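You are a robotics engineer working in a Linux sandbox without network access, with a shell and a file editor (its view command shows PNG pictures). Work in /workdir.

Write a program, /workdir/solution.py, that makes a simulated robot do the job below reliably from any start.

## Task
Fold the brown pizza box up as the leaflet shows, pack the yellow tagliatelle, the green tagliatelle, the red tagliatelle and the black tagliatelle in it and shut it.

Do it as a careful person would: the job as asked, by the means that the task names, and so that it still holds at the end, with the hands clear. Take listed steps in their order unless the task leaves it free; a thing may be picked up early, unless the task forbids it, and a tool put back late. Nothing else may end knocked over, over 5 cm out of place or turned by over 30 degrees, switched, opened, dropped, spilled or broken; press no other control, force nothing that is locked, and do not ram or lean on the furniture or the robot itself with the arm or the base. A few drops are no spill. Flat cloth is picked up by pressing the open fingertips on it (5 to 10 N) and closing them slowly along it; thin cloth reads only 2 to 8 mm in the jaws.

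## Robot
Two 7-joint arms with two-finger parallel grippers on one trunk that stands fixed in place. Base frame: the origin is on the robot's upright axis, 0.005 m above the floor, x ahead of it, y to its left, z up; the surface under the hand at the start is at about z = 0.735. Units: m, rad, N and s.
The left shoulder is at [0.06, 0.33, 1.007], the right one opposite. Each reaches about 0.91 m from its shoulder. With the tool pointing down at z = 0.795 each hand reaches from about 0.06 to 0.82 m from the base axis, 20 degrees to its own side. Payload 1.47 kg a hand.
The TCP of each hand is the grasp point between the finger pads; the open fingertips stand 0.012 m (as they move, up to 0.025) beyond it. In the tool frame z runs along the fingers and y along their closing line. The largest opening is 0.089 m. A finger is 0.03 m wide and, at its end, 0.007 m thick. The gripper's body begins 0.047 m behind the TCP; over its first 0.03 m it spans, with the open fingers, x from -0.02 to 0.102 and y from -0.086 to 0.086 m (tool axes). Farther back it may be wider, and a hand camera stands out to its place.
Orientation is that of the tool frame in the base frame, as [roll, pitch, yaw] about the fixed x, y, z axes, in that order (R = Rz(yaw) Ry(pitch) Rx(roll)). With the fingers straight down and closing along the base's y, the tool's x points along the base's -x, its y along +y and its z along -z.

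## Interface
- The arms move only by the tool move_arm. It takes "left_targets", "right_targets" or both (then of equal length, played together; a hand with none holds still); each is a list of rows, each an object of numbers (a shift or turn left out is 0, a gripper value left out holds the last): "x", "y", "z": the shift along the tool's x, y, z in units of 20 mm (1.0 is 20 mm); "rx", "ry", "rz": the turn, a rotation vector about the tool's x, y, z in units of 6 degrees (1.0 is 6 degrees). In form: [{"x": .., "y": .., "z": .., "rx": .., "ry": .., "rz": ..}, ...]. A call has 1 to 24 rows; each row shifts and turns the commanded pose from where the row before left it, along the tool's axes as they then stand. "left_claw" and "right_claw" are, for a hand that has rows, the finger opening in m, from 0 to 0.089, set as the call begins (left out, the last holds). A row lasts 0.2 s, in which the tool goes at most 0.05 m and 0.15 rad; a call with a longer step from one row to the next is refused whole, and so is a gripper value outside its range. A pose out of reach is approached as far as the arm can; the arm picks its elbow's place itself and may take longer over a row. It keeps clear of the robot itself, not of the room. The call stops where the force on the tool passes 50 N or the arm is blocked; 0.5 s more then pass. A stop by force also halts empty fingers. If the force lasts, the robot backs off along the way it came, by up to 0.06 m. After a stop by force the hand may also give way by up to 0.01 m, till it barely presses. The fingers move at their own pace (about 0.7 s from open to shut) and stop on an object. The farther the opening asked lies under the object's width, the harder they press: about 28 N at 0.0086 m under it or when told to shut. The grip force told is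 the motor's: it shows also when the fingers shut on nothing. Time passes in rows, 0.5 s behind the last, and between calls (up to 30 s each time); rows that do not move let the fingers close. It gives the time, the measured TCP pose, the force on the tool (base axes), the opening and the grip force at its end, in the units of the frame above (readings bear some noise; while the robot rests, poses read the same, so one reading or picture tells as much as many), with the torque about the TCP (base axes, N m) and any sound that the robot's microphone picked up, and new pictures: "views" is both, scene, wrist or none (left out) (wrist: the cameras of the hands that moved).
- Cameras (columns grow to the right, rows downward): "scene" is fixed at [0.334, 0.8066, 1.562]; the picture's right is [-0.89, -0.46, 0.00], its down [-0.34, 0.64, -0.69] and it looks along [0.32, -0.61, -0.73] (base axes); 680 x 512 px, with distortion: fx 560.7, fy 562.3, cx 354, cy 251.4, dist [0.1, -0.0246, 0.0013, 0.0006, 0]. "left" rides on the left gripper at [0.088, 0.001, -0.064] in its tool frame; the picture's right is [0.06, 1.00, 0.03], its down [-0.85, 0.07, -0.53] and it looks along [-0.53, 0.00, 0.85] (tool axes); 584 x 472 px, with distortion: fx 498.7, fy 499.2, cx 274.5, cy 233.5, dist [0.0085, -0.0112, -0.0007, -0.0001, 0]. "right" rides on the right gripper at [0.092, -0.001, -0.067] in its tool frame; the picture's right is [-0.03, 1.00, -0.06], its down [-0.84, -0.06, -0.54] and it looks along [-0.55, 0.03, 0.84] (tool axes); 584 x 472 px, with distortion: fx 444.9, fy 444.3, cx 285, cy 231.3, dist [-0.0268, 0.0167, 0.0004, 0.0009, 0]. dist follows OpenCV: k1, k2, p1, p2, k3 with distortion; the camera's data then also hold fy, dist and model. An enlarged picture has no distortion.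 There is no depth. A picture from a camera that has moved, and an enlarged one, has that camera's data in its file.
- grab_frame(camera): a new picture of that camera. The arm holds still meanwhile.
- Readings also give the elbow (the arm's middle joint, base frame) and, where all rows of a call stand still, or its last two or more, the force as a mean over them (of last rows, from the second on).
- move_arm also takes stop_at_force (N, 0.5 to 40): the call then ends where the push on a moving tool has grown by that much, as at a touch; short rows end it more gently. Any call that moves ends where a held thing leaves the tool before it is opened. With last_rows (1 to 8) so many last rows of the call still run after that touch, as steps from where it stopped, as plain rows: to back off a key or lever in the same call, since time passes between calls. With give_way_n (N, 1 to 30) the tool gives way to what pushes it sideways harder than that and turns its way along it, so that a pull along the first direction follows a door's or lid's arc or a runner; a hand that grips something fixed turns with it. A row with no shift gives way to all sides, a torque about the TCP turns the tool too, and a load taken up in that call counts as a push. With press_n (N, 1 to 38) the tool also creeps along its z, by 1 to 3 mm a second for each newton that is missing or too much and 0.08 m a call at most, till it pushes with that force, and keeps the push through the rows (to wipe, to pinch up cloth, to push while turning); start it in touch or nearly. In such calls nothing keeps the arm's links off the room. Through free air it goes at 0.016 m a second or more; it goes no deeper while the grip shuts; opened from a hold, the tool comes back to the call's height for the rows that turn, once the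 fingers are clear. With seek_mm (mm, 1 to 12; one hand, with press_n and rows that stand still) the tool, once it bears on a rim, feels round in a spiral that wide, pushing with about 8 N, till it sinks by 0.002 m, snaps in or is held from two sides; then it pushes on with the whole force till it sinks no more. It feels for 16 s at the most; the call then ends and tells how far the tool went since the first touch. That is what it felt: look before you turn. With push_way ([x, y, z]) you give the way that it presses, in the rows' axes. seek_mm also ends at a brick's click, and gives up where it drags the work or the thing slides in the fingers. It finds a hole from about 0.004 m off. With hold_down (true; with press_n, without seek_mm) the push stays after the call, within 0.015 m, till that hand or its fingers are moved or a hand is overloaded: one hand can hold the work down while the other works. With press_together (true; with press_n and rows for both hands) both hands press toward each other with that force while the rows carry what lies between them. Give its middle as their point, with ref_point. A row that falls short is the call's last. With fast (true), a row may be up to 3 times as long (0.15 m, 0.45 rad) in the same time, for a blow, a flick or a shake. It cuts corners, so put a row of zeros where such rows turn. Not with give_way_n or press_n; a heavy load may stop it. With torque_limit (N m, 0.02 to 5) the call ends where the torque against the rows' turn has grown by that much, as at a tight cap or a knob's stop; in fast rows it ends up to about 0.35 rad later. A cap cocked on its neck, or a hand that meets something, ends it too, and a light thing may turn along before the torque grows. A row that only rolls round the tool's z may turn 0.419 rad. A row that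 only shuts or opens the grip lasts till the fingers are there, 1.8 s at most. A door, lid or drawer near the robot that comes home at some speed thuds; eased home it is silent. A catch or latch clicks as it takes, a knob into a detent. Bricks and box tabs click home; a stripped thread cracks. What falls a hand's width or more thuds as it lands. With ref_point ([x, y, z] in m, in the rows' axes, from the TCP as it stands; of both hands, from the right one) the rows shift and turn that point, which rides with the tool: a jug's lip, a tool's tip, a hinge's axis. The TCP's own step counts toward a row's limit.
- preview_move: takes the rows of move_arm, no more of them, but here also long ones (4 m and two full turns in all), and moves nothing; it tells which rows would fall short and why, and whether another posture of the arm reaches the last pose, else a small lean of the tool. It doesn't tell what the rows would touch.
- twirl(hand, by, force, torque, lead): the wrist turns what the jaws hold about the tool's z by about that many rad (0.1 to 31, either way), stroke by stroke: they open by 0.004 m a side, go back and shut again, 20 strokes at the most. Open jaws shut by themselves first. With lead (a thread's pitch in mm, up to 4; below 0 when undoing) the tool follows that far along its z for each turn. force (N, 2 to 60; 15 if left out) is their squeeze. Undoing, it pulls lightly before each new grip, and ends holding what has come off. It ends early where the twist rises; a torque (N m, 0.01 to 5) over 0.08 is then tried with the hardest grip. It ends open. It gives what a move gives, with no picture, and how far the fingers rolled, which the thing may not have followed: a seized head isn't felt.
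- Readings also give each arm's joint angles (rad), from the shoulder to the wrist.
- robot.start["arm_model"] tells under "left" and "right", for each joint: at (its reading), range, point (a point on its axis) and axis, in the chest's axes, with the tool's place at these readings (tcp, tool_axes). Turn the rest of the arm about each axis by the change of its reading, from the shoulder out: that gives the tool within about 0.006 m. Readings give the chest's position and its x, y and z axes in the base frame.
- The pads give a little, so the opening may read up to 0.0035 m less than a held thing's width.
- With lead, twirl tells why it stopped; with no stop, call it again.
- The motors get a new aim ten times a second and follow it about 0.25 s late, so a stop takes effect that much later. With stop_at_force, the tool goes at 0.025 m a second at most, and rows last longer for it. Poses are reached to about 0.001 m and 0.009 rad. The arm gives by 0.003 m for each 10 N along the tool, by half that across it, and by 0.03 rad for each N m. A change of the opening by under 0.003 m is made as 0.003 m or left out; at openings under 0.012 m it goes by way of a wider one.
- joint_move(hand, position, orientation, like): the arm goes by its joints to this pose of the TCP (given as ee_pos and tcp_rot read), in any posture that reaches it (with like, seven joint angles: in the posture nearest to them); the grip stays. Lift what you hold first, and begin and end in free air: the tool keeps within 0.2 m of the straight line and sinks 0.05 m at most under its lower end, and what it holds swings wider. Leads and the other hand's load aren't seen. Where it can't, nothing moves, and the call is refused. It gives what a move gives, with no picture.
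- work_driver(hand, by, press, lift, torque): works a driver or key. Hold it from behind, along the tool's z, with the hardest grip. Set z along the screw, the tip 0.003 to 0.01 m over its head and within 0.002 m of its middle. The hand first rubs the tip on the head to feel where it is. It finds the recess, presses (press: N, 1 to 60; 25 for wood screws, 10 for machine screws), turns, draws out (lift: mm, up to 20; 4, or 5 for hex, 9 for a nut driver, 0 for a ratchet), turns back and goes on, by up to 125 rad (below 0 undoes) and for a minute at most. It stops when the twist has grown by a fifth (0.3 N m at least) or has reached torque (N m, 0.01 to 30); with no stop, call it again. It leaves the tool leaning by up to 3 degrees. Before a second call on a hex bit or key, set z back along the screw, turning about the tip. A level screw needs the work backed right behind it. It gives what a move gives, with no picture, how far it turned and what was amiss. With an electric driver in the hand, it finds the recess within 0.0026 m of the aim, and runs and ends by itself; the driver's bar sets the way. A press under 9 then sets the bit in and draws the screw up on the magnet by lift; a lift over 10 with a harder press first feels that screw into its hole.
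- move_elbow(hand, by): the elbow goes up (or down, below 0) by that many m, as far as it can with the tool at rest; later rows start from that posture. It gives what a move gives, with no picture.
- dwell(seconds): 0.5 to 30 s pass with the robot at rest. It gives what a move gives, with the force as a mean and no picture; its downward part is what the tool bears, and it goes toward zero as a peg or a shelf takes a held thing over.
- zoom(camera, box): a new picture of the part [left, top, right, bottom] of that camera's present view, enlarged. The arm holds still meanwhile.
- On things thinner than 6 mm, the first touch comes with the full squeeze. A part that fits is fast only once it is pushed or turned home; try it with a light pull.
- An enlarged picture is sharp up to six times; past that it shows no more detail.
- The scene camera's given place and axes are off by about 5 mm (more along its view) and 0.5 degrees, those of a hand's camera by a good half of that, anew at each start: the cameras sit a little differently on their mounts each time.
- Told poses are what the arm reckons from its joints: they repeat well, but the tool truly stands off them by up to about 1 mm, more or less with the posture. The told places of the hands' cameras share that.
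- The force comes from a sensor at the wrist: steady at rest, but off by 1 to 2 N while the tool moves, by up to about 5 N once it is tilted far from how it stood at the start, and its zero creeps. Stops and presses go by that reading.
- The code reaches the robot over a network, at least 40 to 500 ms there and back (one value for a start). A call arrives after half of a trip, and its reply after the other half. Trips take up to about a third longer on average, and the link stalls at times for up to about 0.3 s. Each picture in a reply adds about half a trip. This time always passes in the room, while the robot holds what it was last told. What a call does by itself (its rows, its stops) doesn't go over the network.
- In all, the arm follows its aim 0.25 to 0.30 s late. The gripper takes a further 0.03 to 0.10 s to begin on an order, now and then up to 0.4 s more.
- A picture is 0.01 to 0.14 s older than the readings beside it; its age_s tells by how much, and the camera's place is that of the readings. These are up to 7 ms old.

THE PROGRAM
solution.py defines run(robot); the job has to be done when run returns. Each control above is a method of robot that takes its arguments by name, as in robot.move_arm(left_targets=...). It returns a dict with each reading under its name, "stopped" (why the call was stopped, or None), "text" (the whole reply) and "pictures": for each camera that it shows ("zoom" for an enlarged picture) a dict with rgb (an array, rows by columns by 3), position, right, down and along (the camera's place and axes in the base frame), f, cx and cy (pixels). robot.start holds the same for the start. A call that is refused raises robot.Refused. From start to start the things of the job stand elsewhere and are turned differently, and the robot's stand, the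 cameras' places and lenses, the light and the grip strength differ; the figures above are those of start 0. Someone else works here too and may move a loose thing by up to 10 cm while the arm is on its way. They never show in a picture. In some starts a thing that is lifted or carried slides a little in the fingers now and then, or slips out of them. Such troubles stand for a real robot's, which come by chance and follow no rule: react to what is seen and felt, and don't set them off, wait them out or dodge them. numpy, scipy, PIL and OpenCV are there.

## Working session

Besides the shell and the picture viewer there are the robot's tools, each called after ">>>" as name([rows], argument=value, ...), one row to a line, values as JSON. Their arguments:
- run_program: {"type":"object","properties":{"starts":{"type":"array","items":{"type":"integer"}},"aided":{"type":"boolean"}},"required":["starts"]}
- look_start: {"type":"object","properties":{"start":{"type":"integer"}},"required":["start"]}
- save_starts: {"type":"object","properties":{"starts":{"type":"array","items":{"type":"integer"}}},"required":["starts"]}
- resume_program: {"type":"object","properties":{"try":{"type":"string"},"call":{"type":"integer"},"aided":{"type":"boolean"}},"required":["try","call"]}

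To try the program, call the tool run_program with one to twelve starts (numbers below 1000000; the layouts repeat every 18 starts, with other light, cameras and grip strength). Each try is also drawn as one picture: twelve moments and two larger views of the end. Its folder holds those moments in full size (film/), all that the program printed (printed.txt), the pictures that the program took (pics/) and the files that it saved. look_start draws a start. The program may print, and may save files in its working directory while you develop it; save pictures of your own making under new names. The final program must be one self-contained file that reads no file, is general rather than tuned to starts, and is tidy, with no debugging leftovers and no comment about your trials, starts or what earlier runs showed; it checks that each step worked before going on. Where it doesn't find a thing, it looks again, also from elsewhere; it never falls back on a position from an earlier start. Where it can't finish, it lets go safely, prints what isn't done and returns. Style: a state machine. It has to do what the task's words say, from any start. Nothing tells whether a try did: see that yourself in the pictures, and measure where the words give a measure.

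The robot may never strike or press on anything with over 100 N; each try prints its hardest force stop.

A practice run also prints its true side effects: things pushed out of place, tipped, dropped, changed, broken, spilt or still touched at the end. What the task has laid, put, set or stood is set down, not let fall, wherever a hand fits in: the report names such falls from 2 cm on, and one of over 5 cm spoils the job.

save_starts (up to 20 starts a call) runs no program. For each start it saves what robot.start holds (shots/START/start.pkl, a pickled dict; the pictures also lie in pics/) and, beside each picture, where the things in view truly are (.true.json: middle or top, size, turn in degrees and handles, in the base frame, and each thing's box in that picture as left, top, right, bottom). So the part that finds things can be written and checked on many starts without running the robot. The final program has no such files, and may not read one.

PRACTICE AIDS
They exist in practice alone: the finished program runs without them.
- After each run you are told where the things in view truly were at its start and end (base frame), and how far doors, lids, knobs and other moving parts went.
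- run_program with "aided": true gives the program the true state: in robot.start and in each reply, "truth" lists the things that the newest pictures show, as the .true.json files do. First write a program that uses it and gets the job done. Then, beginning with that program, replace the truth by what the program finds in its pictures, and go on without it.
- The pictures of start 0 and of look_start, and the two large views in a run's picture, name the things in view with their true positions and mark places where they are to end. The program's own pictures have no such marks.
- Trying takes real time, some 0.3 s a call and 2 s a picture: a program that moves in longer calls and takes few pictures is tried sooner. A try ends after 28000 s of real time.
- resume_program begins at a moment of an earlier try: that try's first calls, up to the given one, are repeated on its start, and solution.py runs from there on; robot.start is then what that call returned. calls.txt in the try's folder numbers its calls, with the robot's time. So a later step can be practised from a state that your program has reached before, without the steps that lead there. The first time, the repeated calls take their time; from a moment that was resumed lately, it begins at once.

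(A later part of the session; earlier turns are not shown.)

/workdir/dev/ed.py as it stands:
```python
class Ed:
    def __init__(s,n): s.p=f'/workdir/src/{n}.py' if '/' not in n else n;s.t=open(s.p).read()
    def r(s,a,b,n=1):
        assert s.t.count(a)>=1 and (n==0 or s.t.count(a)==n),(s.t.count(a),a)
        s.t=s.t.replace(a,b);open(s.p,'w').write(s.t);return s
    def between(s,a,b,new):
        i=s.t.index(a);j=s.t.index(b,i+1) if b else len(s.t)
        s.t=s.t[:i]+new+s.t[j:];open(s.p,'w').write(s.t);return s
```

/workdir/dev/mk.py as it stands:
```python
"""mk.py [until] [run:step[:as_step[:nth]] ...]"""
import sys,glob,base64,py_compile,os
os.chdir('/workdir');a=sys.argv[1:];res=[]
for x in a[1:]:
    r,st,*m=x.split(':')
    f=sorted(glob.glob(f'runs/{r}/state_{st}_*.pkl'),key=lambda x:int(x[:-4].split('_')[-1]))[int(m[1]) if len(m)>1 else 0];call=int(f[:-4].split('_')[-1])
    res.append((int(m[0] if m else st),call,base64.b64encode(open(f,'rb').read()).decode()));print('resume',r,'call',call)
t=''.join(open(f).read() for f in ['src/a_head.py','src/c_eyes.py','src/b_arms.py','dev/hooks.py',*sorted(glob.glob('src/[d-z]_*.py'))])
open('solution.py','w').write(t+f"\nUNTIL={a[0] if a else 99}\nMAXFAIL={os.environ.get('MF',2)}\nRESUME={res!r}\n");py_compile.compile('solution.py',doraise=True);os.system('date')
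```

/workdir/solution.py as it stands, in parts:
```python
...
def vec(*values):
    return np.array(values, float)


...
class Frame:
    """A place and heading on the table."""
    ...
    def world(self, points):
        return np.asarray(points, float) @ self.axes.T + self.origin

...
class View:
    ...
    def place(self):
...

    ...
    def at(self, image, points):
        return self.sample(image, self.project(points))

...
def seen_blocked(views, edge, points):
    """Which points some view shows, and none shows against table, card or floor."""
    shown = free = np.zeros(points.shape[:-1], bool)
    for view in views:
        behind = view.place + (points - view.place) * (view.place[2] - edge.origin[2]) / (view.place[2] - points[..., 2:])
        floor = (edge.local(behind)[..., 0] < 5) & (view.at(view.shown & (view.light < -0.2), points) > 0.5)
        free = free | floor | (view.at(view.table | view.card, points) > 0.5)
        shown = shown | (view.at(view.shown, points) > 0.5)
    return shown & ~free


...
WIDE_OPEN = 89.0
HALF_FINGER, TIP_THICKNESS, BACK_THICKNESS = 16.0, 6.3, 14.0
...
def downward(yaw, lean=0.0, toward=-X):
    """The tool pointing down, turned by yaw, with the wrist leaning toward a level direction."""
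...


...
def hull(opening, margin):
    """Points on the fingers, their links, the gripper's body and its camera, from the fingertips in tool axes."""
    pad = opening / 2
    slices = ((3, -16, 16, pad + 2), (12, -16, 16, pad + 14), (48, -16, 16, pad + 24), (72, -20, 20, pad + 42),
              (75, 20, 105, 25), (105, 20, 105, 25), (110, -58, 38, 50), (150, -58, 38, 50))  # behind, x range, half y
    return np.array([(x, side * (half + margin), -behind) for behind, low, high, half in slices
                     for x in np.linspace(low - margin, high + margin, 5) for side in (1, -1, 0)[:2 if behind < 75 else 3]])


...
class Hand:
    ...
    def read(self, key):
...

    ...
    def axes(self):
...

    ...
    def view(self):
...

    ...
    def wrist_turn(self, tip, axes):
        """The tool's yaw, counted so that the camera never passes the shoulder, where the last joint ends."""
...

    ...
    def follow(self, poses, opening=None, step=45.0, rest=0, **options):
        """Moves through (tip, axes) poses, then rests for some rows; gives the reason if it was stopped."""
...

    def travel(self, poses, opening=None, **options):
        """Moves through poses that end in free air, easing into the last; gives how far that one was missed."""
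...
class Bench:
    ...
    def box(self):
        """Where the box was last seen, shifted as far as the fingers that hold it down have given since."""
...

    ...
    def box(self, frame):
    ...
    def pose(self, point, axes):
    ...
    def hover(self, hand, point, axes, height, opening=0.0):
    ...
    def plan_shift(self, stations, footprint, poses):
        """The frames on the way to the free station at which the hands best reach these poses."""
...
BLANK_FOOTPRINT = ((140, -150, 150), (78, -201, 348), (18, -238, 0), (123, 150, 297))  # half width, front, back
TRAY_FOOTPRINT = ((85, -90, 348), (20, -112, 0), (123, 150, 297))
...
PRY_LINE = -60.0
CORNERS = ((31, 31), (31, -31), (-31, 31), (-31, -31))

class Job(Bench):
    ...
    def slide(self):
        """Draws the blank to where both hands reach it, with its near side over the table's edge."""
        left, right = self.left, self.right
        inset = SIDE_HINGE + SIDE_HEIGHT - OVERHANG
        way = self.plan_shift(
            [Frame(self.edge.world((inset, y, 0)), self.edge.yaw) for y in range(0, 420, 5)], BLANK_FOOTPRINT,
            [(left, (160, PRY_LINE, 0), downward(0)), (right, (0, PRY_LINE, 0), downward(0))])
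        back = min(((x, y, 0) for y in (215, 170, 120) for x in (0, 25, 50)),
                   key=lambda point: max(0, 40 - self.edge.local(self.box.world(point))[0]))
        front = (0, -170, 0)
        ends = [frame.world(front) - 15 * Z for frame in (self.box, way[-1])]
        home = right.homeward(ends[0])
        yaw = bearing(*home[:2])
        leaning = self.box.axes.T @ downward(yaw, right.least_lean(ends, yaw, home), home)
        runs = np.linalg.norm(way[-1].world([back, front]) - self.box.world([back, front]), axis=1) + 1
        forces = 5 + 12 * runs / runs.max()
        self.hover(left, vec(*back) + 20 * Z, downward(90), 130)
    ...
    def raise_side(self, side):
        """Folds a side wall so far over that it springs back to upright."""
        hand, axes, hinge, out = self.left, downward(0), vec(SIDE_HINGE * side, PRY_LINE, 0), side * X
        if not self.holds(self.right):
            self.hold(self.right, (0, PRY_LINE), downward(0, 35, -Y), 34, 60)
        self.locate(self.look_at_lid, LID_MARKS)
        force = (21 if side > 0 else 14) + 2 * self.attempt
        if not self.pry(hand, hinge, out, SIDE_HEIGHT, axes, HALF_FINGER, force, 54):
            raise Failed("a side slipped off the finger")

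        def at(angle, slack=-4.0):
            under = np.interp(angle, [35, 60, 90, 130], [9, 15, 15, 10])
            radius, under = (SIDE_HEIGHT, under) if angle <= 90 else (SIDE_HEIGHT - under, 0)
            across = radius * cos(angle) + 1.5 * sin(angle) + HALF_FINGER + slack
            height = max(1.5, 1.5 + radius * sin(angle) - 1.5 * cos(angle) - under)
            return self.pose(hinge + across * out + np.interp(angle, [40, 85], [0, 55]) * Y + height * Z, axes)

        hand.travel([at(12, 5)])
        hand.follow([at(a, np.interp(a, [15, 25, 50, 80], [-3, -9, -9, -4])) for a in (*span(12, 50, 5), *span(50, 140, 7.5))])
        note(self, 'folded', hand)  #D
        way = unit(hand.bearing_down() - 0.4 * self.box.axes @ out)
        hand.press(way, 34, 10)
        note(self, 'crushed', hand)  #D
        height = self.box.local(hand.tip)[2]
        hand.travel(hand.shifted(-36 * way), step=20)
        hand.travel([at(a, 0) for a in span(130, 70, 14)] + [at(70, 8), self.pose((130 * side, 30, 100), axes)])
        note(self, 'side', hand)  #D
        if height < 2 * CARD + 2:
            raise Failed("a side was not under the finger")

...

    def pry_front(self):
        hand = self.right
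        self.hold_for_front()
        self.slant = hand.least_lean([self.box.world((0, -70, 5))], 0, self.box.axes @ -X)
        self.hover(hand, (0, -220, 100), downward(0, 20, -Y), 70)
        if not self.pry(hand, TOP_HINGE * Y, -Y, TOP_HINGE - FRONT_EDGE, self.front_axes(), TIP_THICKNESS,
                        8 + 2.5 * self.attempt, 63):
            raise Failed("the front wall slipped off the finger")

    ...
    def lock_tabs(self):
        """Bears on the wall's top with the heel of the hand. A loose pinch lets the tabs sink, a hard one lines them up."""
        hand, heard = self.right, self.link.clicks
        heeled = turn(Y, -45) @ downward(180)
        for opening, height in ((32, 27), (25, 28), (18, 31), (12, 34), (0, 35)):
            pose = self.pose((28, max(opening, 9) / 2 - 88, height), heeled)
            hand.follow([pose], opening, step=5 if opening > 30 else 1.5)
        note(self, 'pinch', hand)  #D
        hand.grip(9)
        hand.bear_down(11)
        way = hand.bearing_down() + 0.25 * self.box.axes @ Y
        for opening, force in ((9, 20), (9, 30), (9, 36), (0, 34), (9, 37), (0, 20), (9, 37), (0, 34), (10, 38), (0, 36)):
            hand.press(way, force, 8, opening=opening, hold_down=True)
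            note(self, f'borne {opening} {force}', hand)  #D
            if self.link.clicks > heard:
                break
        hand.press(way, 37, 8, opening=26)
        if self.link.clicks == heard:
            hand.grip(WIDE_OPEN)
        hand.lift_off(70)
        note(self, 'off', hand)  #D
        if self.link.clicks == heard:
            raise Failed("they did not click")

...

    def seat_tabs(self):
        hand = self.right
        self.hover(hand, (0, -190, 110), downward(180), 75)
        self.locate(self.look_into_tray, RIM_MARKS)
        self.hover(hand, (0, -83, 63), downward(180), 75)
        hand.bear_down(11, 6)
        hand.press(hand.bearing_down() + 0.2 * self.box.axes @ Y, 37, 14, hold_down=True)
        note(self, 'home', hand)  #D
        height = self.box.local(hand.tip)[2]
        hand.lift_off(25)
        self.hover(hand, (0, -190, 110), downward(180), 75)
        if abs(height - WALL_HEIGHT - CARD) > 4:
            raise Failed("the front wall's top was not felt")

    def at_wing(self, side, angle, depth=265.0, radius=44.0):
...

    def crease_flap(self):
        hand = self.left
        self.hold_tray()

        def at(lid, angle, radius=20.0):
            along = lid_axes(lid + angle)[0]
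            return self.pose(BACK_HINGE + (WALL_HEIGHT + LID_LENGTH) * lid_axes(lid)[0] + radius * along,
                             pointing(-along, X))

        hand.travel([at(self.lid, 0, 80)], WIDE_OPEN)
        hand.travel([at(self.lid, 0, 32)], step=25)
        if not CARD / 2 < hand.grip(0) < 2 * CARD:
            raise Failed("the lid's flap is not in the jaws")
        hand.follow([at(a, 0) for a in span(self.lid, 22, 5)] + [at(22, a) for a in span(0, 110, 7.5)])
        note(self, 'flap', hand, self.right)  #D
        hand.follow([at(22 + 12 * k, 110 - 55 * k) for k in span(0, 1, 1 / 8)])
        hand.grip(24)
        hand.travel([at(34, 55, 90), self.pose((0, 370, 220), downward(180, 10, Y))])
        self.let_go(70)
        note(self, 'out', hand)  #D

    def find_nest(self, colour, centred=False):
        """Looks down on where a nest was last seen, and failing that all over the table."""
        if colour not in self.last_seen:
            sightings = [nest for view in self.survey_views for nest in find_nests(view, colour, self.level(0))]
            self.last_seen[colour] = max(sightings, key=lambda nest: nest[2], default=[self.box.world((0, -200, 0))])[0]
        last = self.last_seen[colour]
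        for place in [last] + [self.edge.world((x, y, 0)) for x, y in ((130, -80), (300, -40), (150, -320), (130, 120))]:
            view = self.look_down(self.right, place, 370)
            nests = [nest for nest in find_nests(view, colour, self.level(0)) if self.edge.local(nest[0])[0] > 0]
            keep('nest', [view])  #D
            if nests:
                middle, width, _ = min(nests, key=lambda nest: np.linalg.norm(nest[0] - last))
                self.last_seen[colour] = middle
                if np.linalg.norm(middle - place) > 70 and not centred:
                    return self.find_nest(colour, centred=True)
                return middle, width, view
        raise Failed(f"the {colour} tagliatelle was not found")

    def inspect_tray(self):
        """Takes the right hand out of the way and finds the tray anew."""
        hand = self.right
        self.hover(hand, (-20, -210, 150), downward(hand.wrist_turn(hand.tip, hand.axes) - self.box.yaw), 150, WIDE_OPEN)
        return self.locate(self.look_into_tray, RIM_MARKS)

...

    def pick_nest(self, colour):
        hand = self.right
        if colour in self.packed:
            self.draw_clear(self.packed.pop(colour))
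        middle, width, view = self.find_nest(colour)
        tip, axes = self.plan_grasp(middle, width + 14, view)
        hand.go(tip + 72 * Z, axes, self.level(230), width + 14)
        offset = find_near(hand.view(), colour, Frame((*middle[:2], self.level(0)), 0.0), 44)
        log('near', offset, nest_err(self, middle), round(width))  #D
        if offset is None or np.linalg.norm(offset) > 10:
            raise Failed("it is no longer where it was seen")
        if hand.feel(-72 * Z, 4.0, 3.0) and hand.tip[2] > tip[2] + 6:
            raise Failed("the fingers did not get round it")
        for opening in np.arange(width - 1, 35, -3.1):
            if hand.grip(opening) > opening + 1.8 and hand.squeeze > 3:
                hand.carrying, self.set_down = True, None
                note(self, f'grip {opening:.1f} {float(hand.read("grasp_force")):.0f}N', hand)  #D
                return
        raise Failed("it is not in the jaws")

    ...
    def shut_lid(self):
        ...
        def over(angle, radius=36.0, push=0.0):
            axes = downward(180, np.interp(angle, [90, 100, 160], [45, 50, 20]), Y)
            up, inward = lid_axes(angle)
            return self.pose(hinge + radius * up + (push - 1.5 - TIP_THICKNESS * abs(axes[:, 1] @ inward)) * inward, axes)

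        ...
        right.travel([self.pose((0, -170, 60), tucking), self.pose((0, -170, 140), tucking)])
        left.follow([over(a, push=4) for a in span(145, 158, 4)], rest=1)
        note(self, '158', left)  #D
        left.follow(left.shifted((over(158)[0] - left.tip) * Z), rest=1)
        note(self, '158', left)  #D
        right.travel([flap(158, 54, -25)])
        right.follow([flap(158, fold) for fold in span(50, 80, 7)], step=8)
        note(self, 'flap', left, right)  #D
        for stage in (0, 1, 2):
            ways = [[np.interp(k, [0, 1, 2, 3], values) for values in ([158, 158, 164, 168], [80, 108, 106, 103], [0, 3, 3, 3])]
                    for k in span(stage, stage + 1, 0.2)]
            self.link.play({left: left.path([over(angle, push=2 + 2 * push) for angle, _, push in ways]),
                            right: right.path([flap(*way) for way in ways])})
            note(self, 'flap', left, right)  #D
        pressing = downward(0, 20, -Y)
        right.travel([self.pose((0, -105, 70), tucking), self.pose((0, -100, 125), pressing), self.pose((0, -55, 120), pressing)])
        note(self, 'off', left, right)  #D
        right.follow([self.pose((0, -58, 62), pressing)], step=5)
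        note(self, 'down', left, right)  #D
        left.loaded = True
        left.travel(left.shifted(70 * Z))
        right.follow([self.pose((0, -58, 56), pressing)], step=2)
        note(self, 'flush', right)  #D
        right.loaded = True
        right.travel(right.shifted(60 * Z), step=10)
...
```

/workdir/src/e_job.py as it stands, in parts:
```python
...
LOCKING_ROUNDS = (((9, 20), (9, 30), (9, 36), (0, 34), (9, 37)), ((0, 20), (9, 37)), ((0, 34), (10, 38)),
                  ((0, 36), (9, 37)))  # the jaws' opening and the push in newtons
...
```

>>> resume_program(try="061_start10", call=118, aided=true)

```text
start 10: the program ran to its end; ended at 379 s after 51 calls; force stops 0; side effects: none; picture: runs/065_start10/film.png
truly, at the start (base frame, m): brown pizza box middle [0.612, 0.286, 0.732], turned -24.0 degrees; tagliatelle middle [0.633, -0.011, 0.744], turned -7.0 degrees; brown pizza box inside top [0.613, 0.288, 0.733], turned -24.0 degrees; tagliatelle middle [0.677, -0.101, 0.744], turned -140.0 degrees; tagliatelle middle [0.563, -0.182, 0.744], turned 172.0 degrees; tagliatelle middle [0.533, -0.071, 0.744], turned -153.0 degrees; brown pizza box left front ear middle [0.468, 0.226, 0.732], turned to -0.0 degrees (shut 90.0, open 0.0); brown pizza box left side middle [0.513, 0.329, 0.732], turned to -0.0 degrees (shut 90.0, open 0.0); brown pizza box front wall middle [0.567, 0.182, 0.732], turned to -0.0 degrees (shut 90.0, open 0.0); brown pizza box wall top middle [0.555, 0.155, 0.732], turned to -0.0 degrees (shut 90.0, open 0.0); brown pizza box inner wall middle [0.544, 0.128, 0.732], turned to -0.0 degrees (shut 90.0, open 0.0); brown pizza box left back ear middle [0.558, 0.433, 0.732], turned to 0.0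 degrees (shut 90.0, open 0.0); brown pizza box right front ear middle [0.667, 0.14, 0.732], turned to -0.0 degrees (shut 90.0, open 0.0); brown pizza box back wall middle [0.658, 0.39, 0.732], turned to -0.0 degrees (shut 90.0, open 0.0); brown pizza box right side middle [0.712, 0.243, 0.732], turned to -0.0 degrees (shut 90.0, open 0.0)
truly, at the end (base frame, m): brown pizza box middle [0.567, 0.12, 0.732], turned 4.0 degrees; tagliatelle middle [0.633, -0.011, 0.744], turned -7.0 degrees; brown pizza box inside top [0.567, 0.121, 0.733], turned 4.0 degrees; tagliatelle middle [0.677, -0.101, 0.744], turned -140.0 degrees; tagliatelle middle [0.563, -0.182, 0.744], turned 172.0 degrees; tagliatelle middle [0.533, -0.071, 0.744], turned -153.0 degrees; brown pizza box wall top middle [0.573, 0.037, 0.785], turned to 83.2 degrees (shut 90.0, open 0.0); brown pizza box front wall middle [0.574, 0.033, 0.759], turned to 89.5 degrees (shut 90.0, open 0.0); brown pizza box inner wall middle [0.573, 0.04, 0.76], turned to 96.0 degrees (shut 90.0, open 0.0); brown pizza box left front ear middle [0.521, 0.033, 0.759], turned to 89.6 degrees (shut 90.0, open 0.0); brown pizza box right front ear middle [0.626, 0.041, 0.759], turned to 89.6 degrees (shut 90.0, open 0.0); brown pizza box left side middle [0.485, 0.113, 0.759], turned to 89.1 degrees (shut 90.0, open 0.0); brown pizza box right side middle [0.648, 0.126, 0.759], turned to 89.1 degrees (shut 90.0, open 0.0); brown pizza box lid flap middle [0.546, 0.394, 0.877], turned to 1.5 degrees (shut 90.0, open 0.0); brown pizza box right back ear middle [0.613, 0.208, 0.759], turned to 87.8 degrees (shut 90.0, open 0.0); brown pizza box left back ear middle [0.508, 0.201, 0.759], turned to 86.2 degrees (shut 90.0, open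 0.0)
truly, parts that move: brown pizza box left front ear turns from 90 (shut) to 0 (open) degrees: -0 at the start, -54.3 to 160.1 on the way, 89.6 at the end; brown pizza box left side turns from 90 (shut) to 0 (open) degrees: -0 at the start, -0.2 to 155 on the way, 89.1 at the end; brown pizza box front wall turns from 90 (shut) to 0 (open) degrees: -0 at the start, -0.2 to 91.5 on the way, 89.5 at the end; brown pizza box wall top turns from 90 (shut) to 0 (open) degrees: -0 at the start, -0.1 to 87.1 on the way, 83.2 at the end; brown pizza box inner wall turns from 90 (shut) to 0 (open) degrees: -0 at the start, -0 to 123.2 on the way, 96 at the end; brown pizza box left back ear turns from 90 (shut) to 0 (open) degrees: 0 at the start, -54.3 to 165.8 on the way, 86.2 at the end; brown pizza box right front ear turns from 90 (shut) to 0 (open) degrees: -0 at the start, -59.8 to 161.1 on the way, 89.6 at the end; brown pizza box back wall turns from 90 (shut) to 0 (open) degrees: -0 at the start, -0.1 to 38.1 on the way, 37.4 at the end
```

```bash
cd /workdir && awk '/^== 9 /,/^== 10 /' runs/065_start10/log.txt | cut -c1-150; awk '/^== 10 /,/^END/' runs/065_start10/log.txt | grep -E 'T=|home'| cut -c1-150; MF=6 python3 dev/mk.py 24 057_start15:20:23:1
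```

```text
== 9 118 lock the tabs
123 t280 pinch r(24.9 -81.4 28.4) F(-2.0 2.3 -7.6) w9.2/28 lF(2 2 28) err(1.8 1.1)1.7 F=91 I=123 LBe=85 LFe=90 Ls=88 RBe=88 RFe=90 Rs=88 T=56 
126 t288 borne 9 20 r(23.6 -81.8 21.0) F(1.5 1.2 19.6) w10.4/4 err(2.0 1.2)0.7 I=119 T=60 
127 t291 borne 9 30 r(23.2 -81.7 19.1) F(0.1 -2.0 29.8) w10.4/4 I=109 T=71 
   ! 128 heard: click, click
128 t293 borne 9 36 r(22.9 -81.8 17.8) F(0.8 -3.4 34.0) w10.4/5 I=100 T=80 
129 t296 borne 0 34 r(22.7 -82.1 17.3) F(0.3 -4.2 30.9) w10.0/27 
130 t299 borne 9 37 r(22.7 -82.0 16.5) F(1.6 -3.0 33.7) w10.4/5 I=93 Ls=89 Rs=89 T=87 
132 t304 off r(21.0 -78.6 83.5) F(-0.2 -0.7 0.0) w25.6/0 
== 10 132 aw the tray into reach
149 t338 under l(-0.3 334.0 10.6) F(0.9 2.7 -2.8) err(1.8 -1.5)-0.3 tilt8 I=96 T=85 
158 t359 lid 38 0.94 lF(-0 -1 0) err(1.0 0.5)-0.3 T=83 
== 12 158 press the tabs home
165 t374 home r(-0.7 -83.1 56.2) F(-3.2 -5.7 38.5) B=38 
END crease the near wing real404 box(567 120 732)4 F=90 I=96 LBe=86 LFe=90 Ls=89 Fl=2 RBe=88 RFe=90 Rs=89 T=83 
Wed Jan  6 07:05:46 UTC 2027
resume 057_start15 call 250
```

>>> resume_program(try="057_start15", call=250, aided=true)

```text
start 15: the program ran to its end; ended at 644 s after 33 calls; force stops 0; side effects: none; picture: runs/066_start15/film.png
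truly, at the start (base frame, m): brown pizza box middle [0.525, 0.303, 0.739], turned 6.0 degrees; tagliatelle middle [0.514, -0.179, 0.751], turned 105.0 degrees; brown pizza box inside top [0.525, 0.305, 0.74], turned 6.0 degrees; tagliatelle middle [0.712, -0.034, 0.751], turned 175.0 degrees; tagliatelle middle [0.561, -0.047, 0.751], turned -130.0 degrees; tagliatelle middle [0.445, -0.035, 0.751], turned -174.0 degrees; brown pizza box left side middle [0.418, 0.291, 0.739], turned to -0.0 degrees (shut 90.0, open 0.0); brown pizza box left front ear middle [0.43, 0.179, 0.739], turned to -0.0 degrees (shut 90.0, open 0.0); brown pizza box left back ear middle [0.406, 0.403, 0.739], turned to 0.0 degrees (shut 90.0, open 0.0); brown pizza box front wall middle [0.538, 0.19, 0.739], turned to -0.0 degrees (shut 90.0, open 0.0); brown pizza box wall top middle [0.541, 0.161, 0.739], turned to -0.0 degrees (shut 90.0, open 0.0); brown pizza box back wall middle [0.513, 0.415, 0.739], turned to -0.0 degrees (shut 90.0, open 0.0); brown pizza box inner wall middle [0.544, 0.131, 0.739], turned to -0.0 degrees (shut 90.0, open 0.0); yellow salt vial middle [0.69, -0.13, 0.792], turned 119.0 degrees; brown pizza box left lid wing middle [0.404, 0.516, 0.739], turned to 0.0 degrees (shut 90.0, open 0.0); brown pizza box right side middle [0.633, 0.315, 0.739], turned to -0.0 degrees (shut 90.0, open 0.0)
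truly, at the end (base frame, m): brown pizza box middle [0.459, 0.128, 0.739], turned 3.0 degrees; tagliatelle middle [0.488, 0.164, 0.754], turned 132.0 degrees; brown pizza box inside top [0.459, 0.129, 0.74], turned 3.0 degrees; tagliatelle middle [0.492, 0.099, 0.754], turned -170.0 degrees; tagliatelle middle [0.561, -0.047, 0.751], turned -130.0 degrees; tagliatelle middle [0.445, -0.035, 0.751], turned -174.0 degrees; brown pizza box wall top middle [0.463, 0.044, 0.792], turned to 86.4 degrees (shut 90.0, open 0.0); brown pizza box front wall middle [0.463, 0.041, 0.766], turned to 89.5 degrees (shut 90.0, open 0.0); brown pizza box left front ear middle [0.411, 0.042, 0.766], turned to 89.6 degrees (shut 90.0, open 0.0); brown pizza box inner wall middle [0.463, 0.048, 0.766], turned to 92.8 degrees (shut 90.0, open 0.0); brown pizza box right front ear middle [0.515, 0.047, 0.766], turned to 89.6 degrees (shut 90.0, open 0.0); brown pizza box left side middle [0.377, 0.124, 0.766], turned to 89.3 degrees (shut 90.0, open 0.0); brown pizza box right side middle [0.541, 0.131, 0.766], turned to 89.2 degrees (shut 90.0, open 0.0); yellow salt vial middle [0.69, -0.13, 0.792], turned 119.0 degrees; brown pizza box left lid wing middle [0.374, 0.315, 0.832], turned to 91.5 degrees (shut 90.0, open 0.0); brown pizza box right lid wing middle [0.527, 0.322, 0.832], turned to 90.4 degrees (shut 90.0, open 0.0)
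truly, parts that move: brown pizza box left side turns from 90 (shut) to 0 (open) degrees: -0 at the start, -0 to 162 on the way, 89.3 at the end; brown pizza box left front ear turns from 90 (shut) to 0 (open) degrees: -0 at the start, -78.8 to 162.7 on the way, 89.6 at the end; brown pizza box left back ear turns from 90 (shut) to 0 (open) degrees: 0 at the start, -78.9 to 167.3 on the way, 87.3 at the end; brown pizza box front wall turns from 90 (shut) to 0 (open) degrees: -0 at the start, -0 to 91.5 on the way, 89.5 at the end; brown pizza box wall top turns from 90 (shut) to 0 (open) degrees: -0 at the start, -0.1 to 89.4 on the way, 86.4 at the end; brown pizza box back wall turns from 90 (shut) to 0 (open) degrees: -0 at the start, -0 to 76.6 on the way, 33.2 at the end; brown pizza box inner wall turns from 90 (shut) to 0 (open) degrees: -0 at the start, -0 to 123.7 on the way, 92.8 at the end; brown pizza box left lid wing turns from 90 (shut) to 0 (open) degrees: 0 at the start, 0 to 172 on the way, 91.5 at the end
Could not see the green tagliatelle lie well in the box: it fell in and has to be set down.
```

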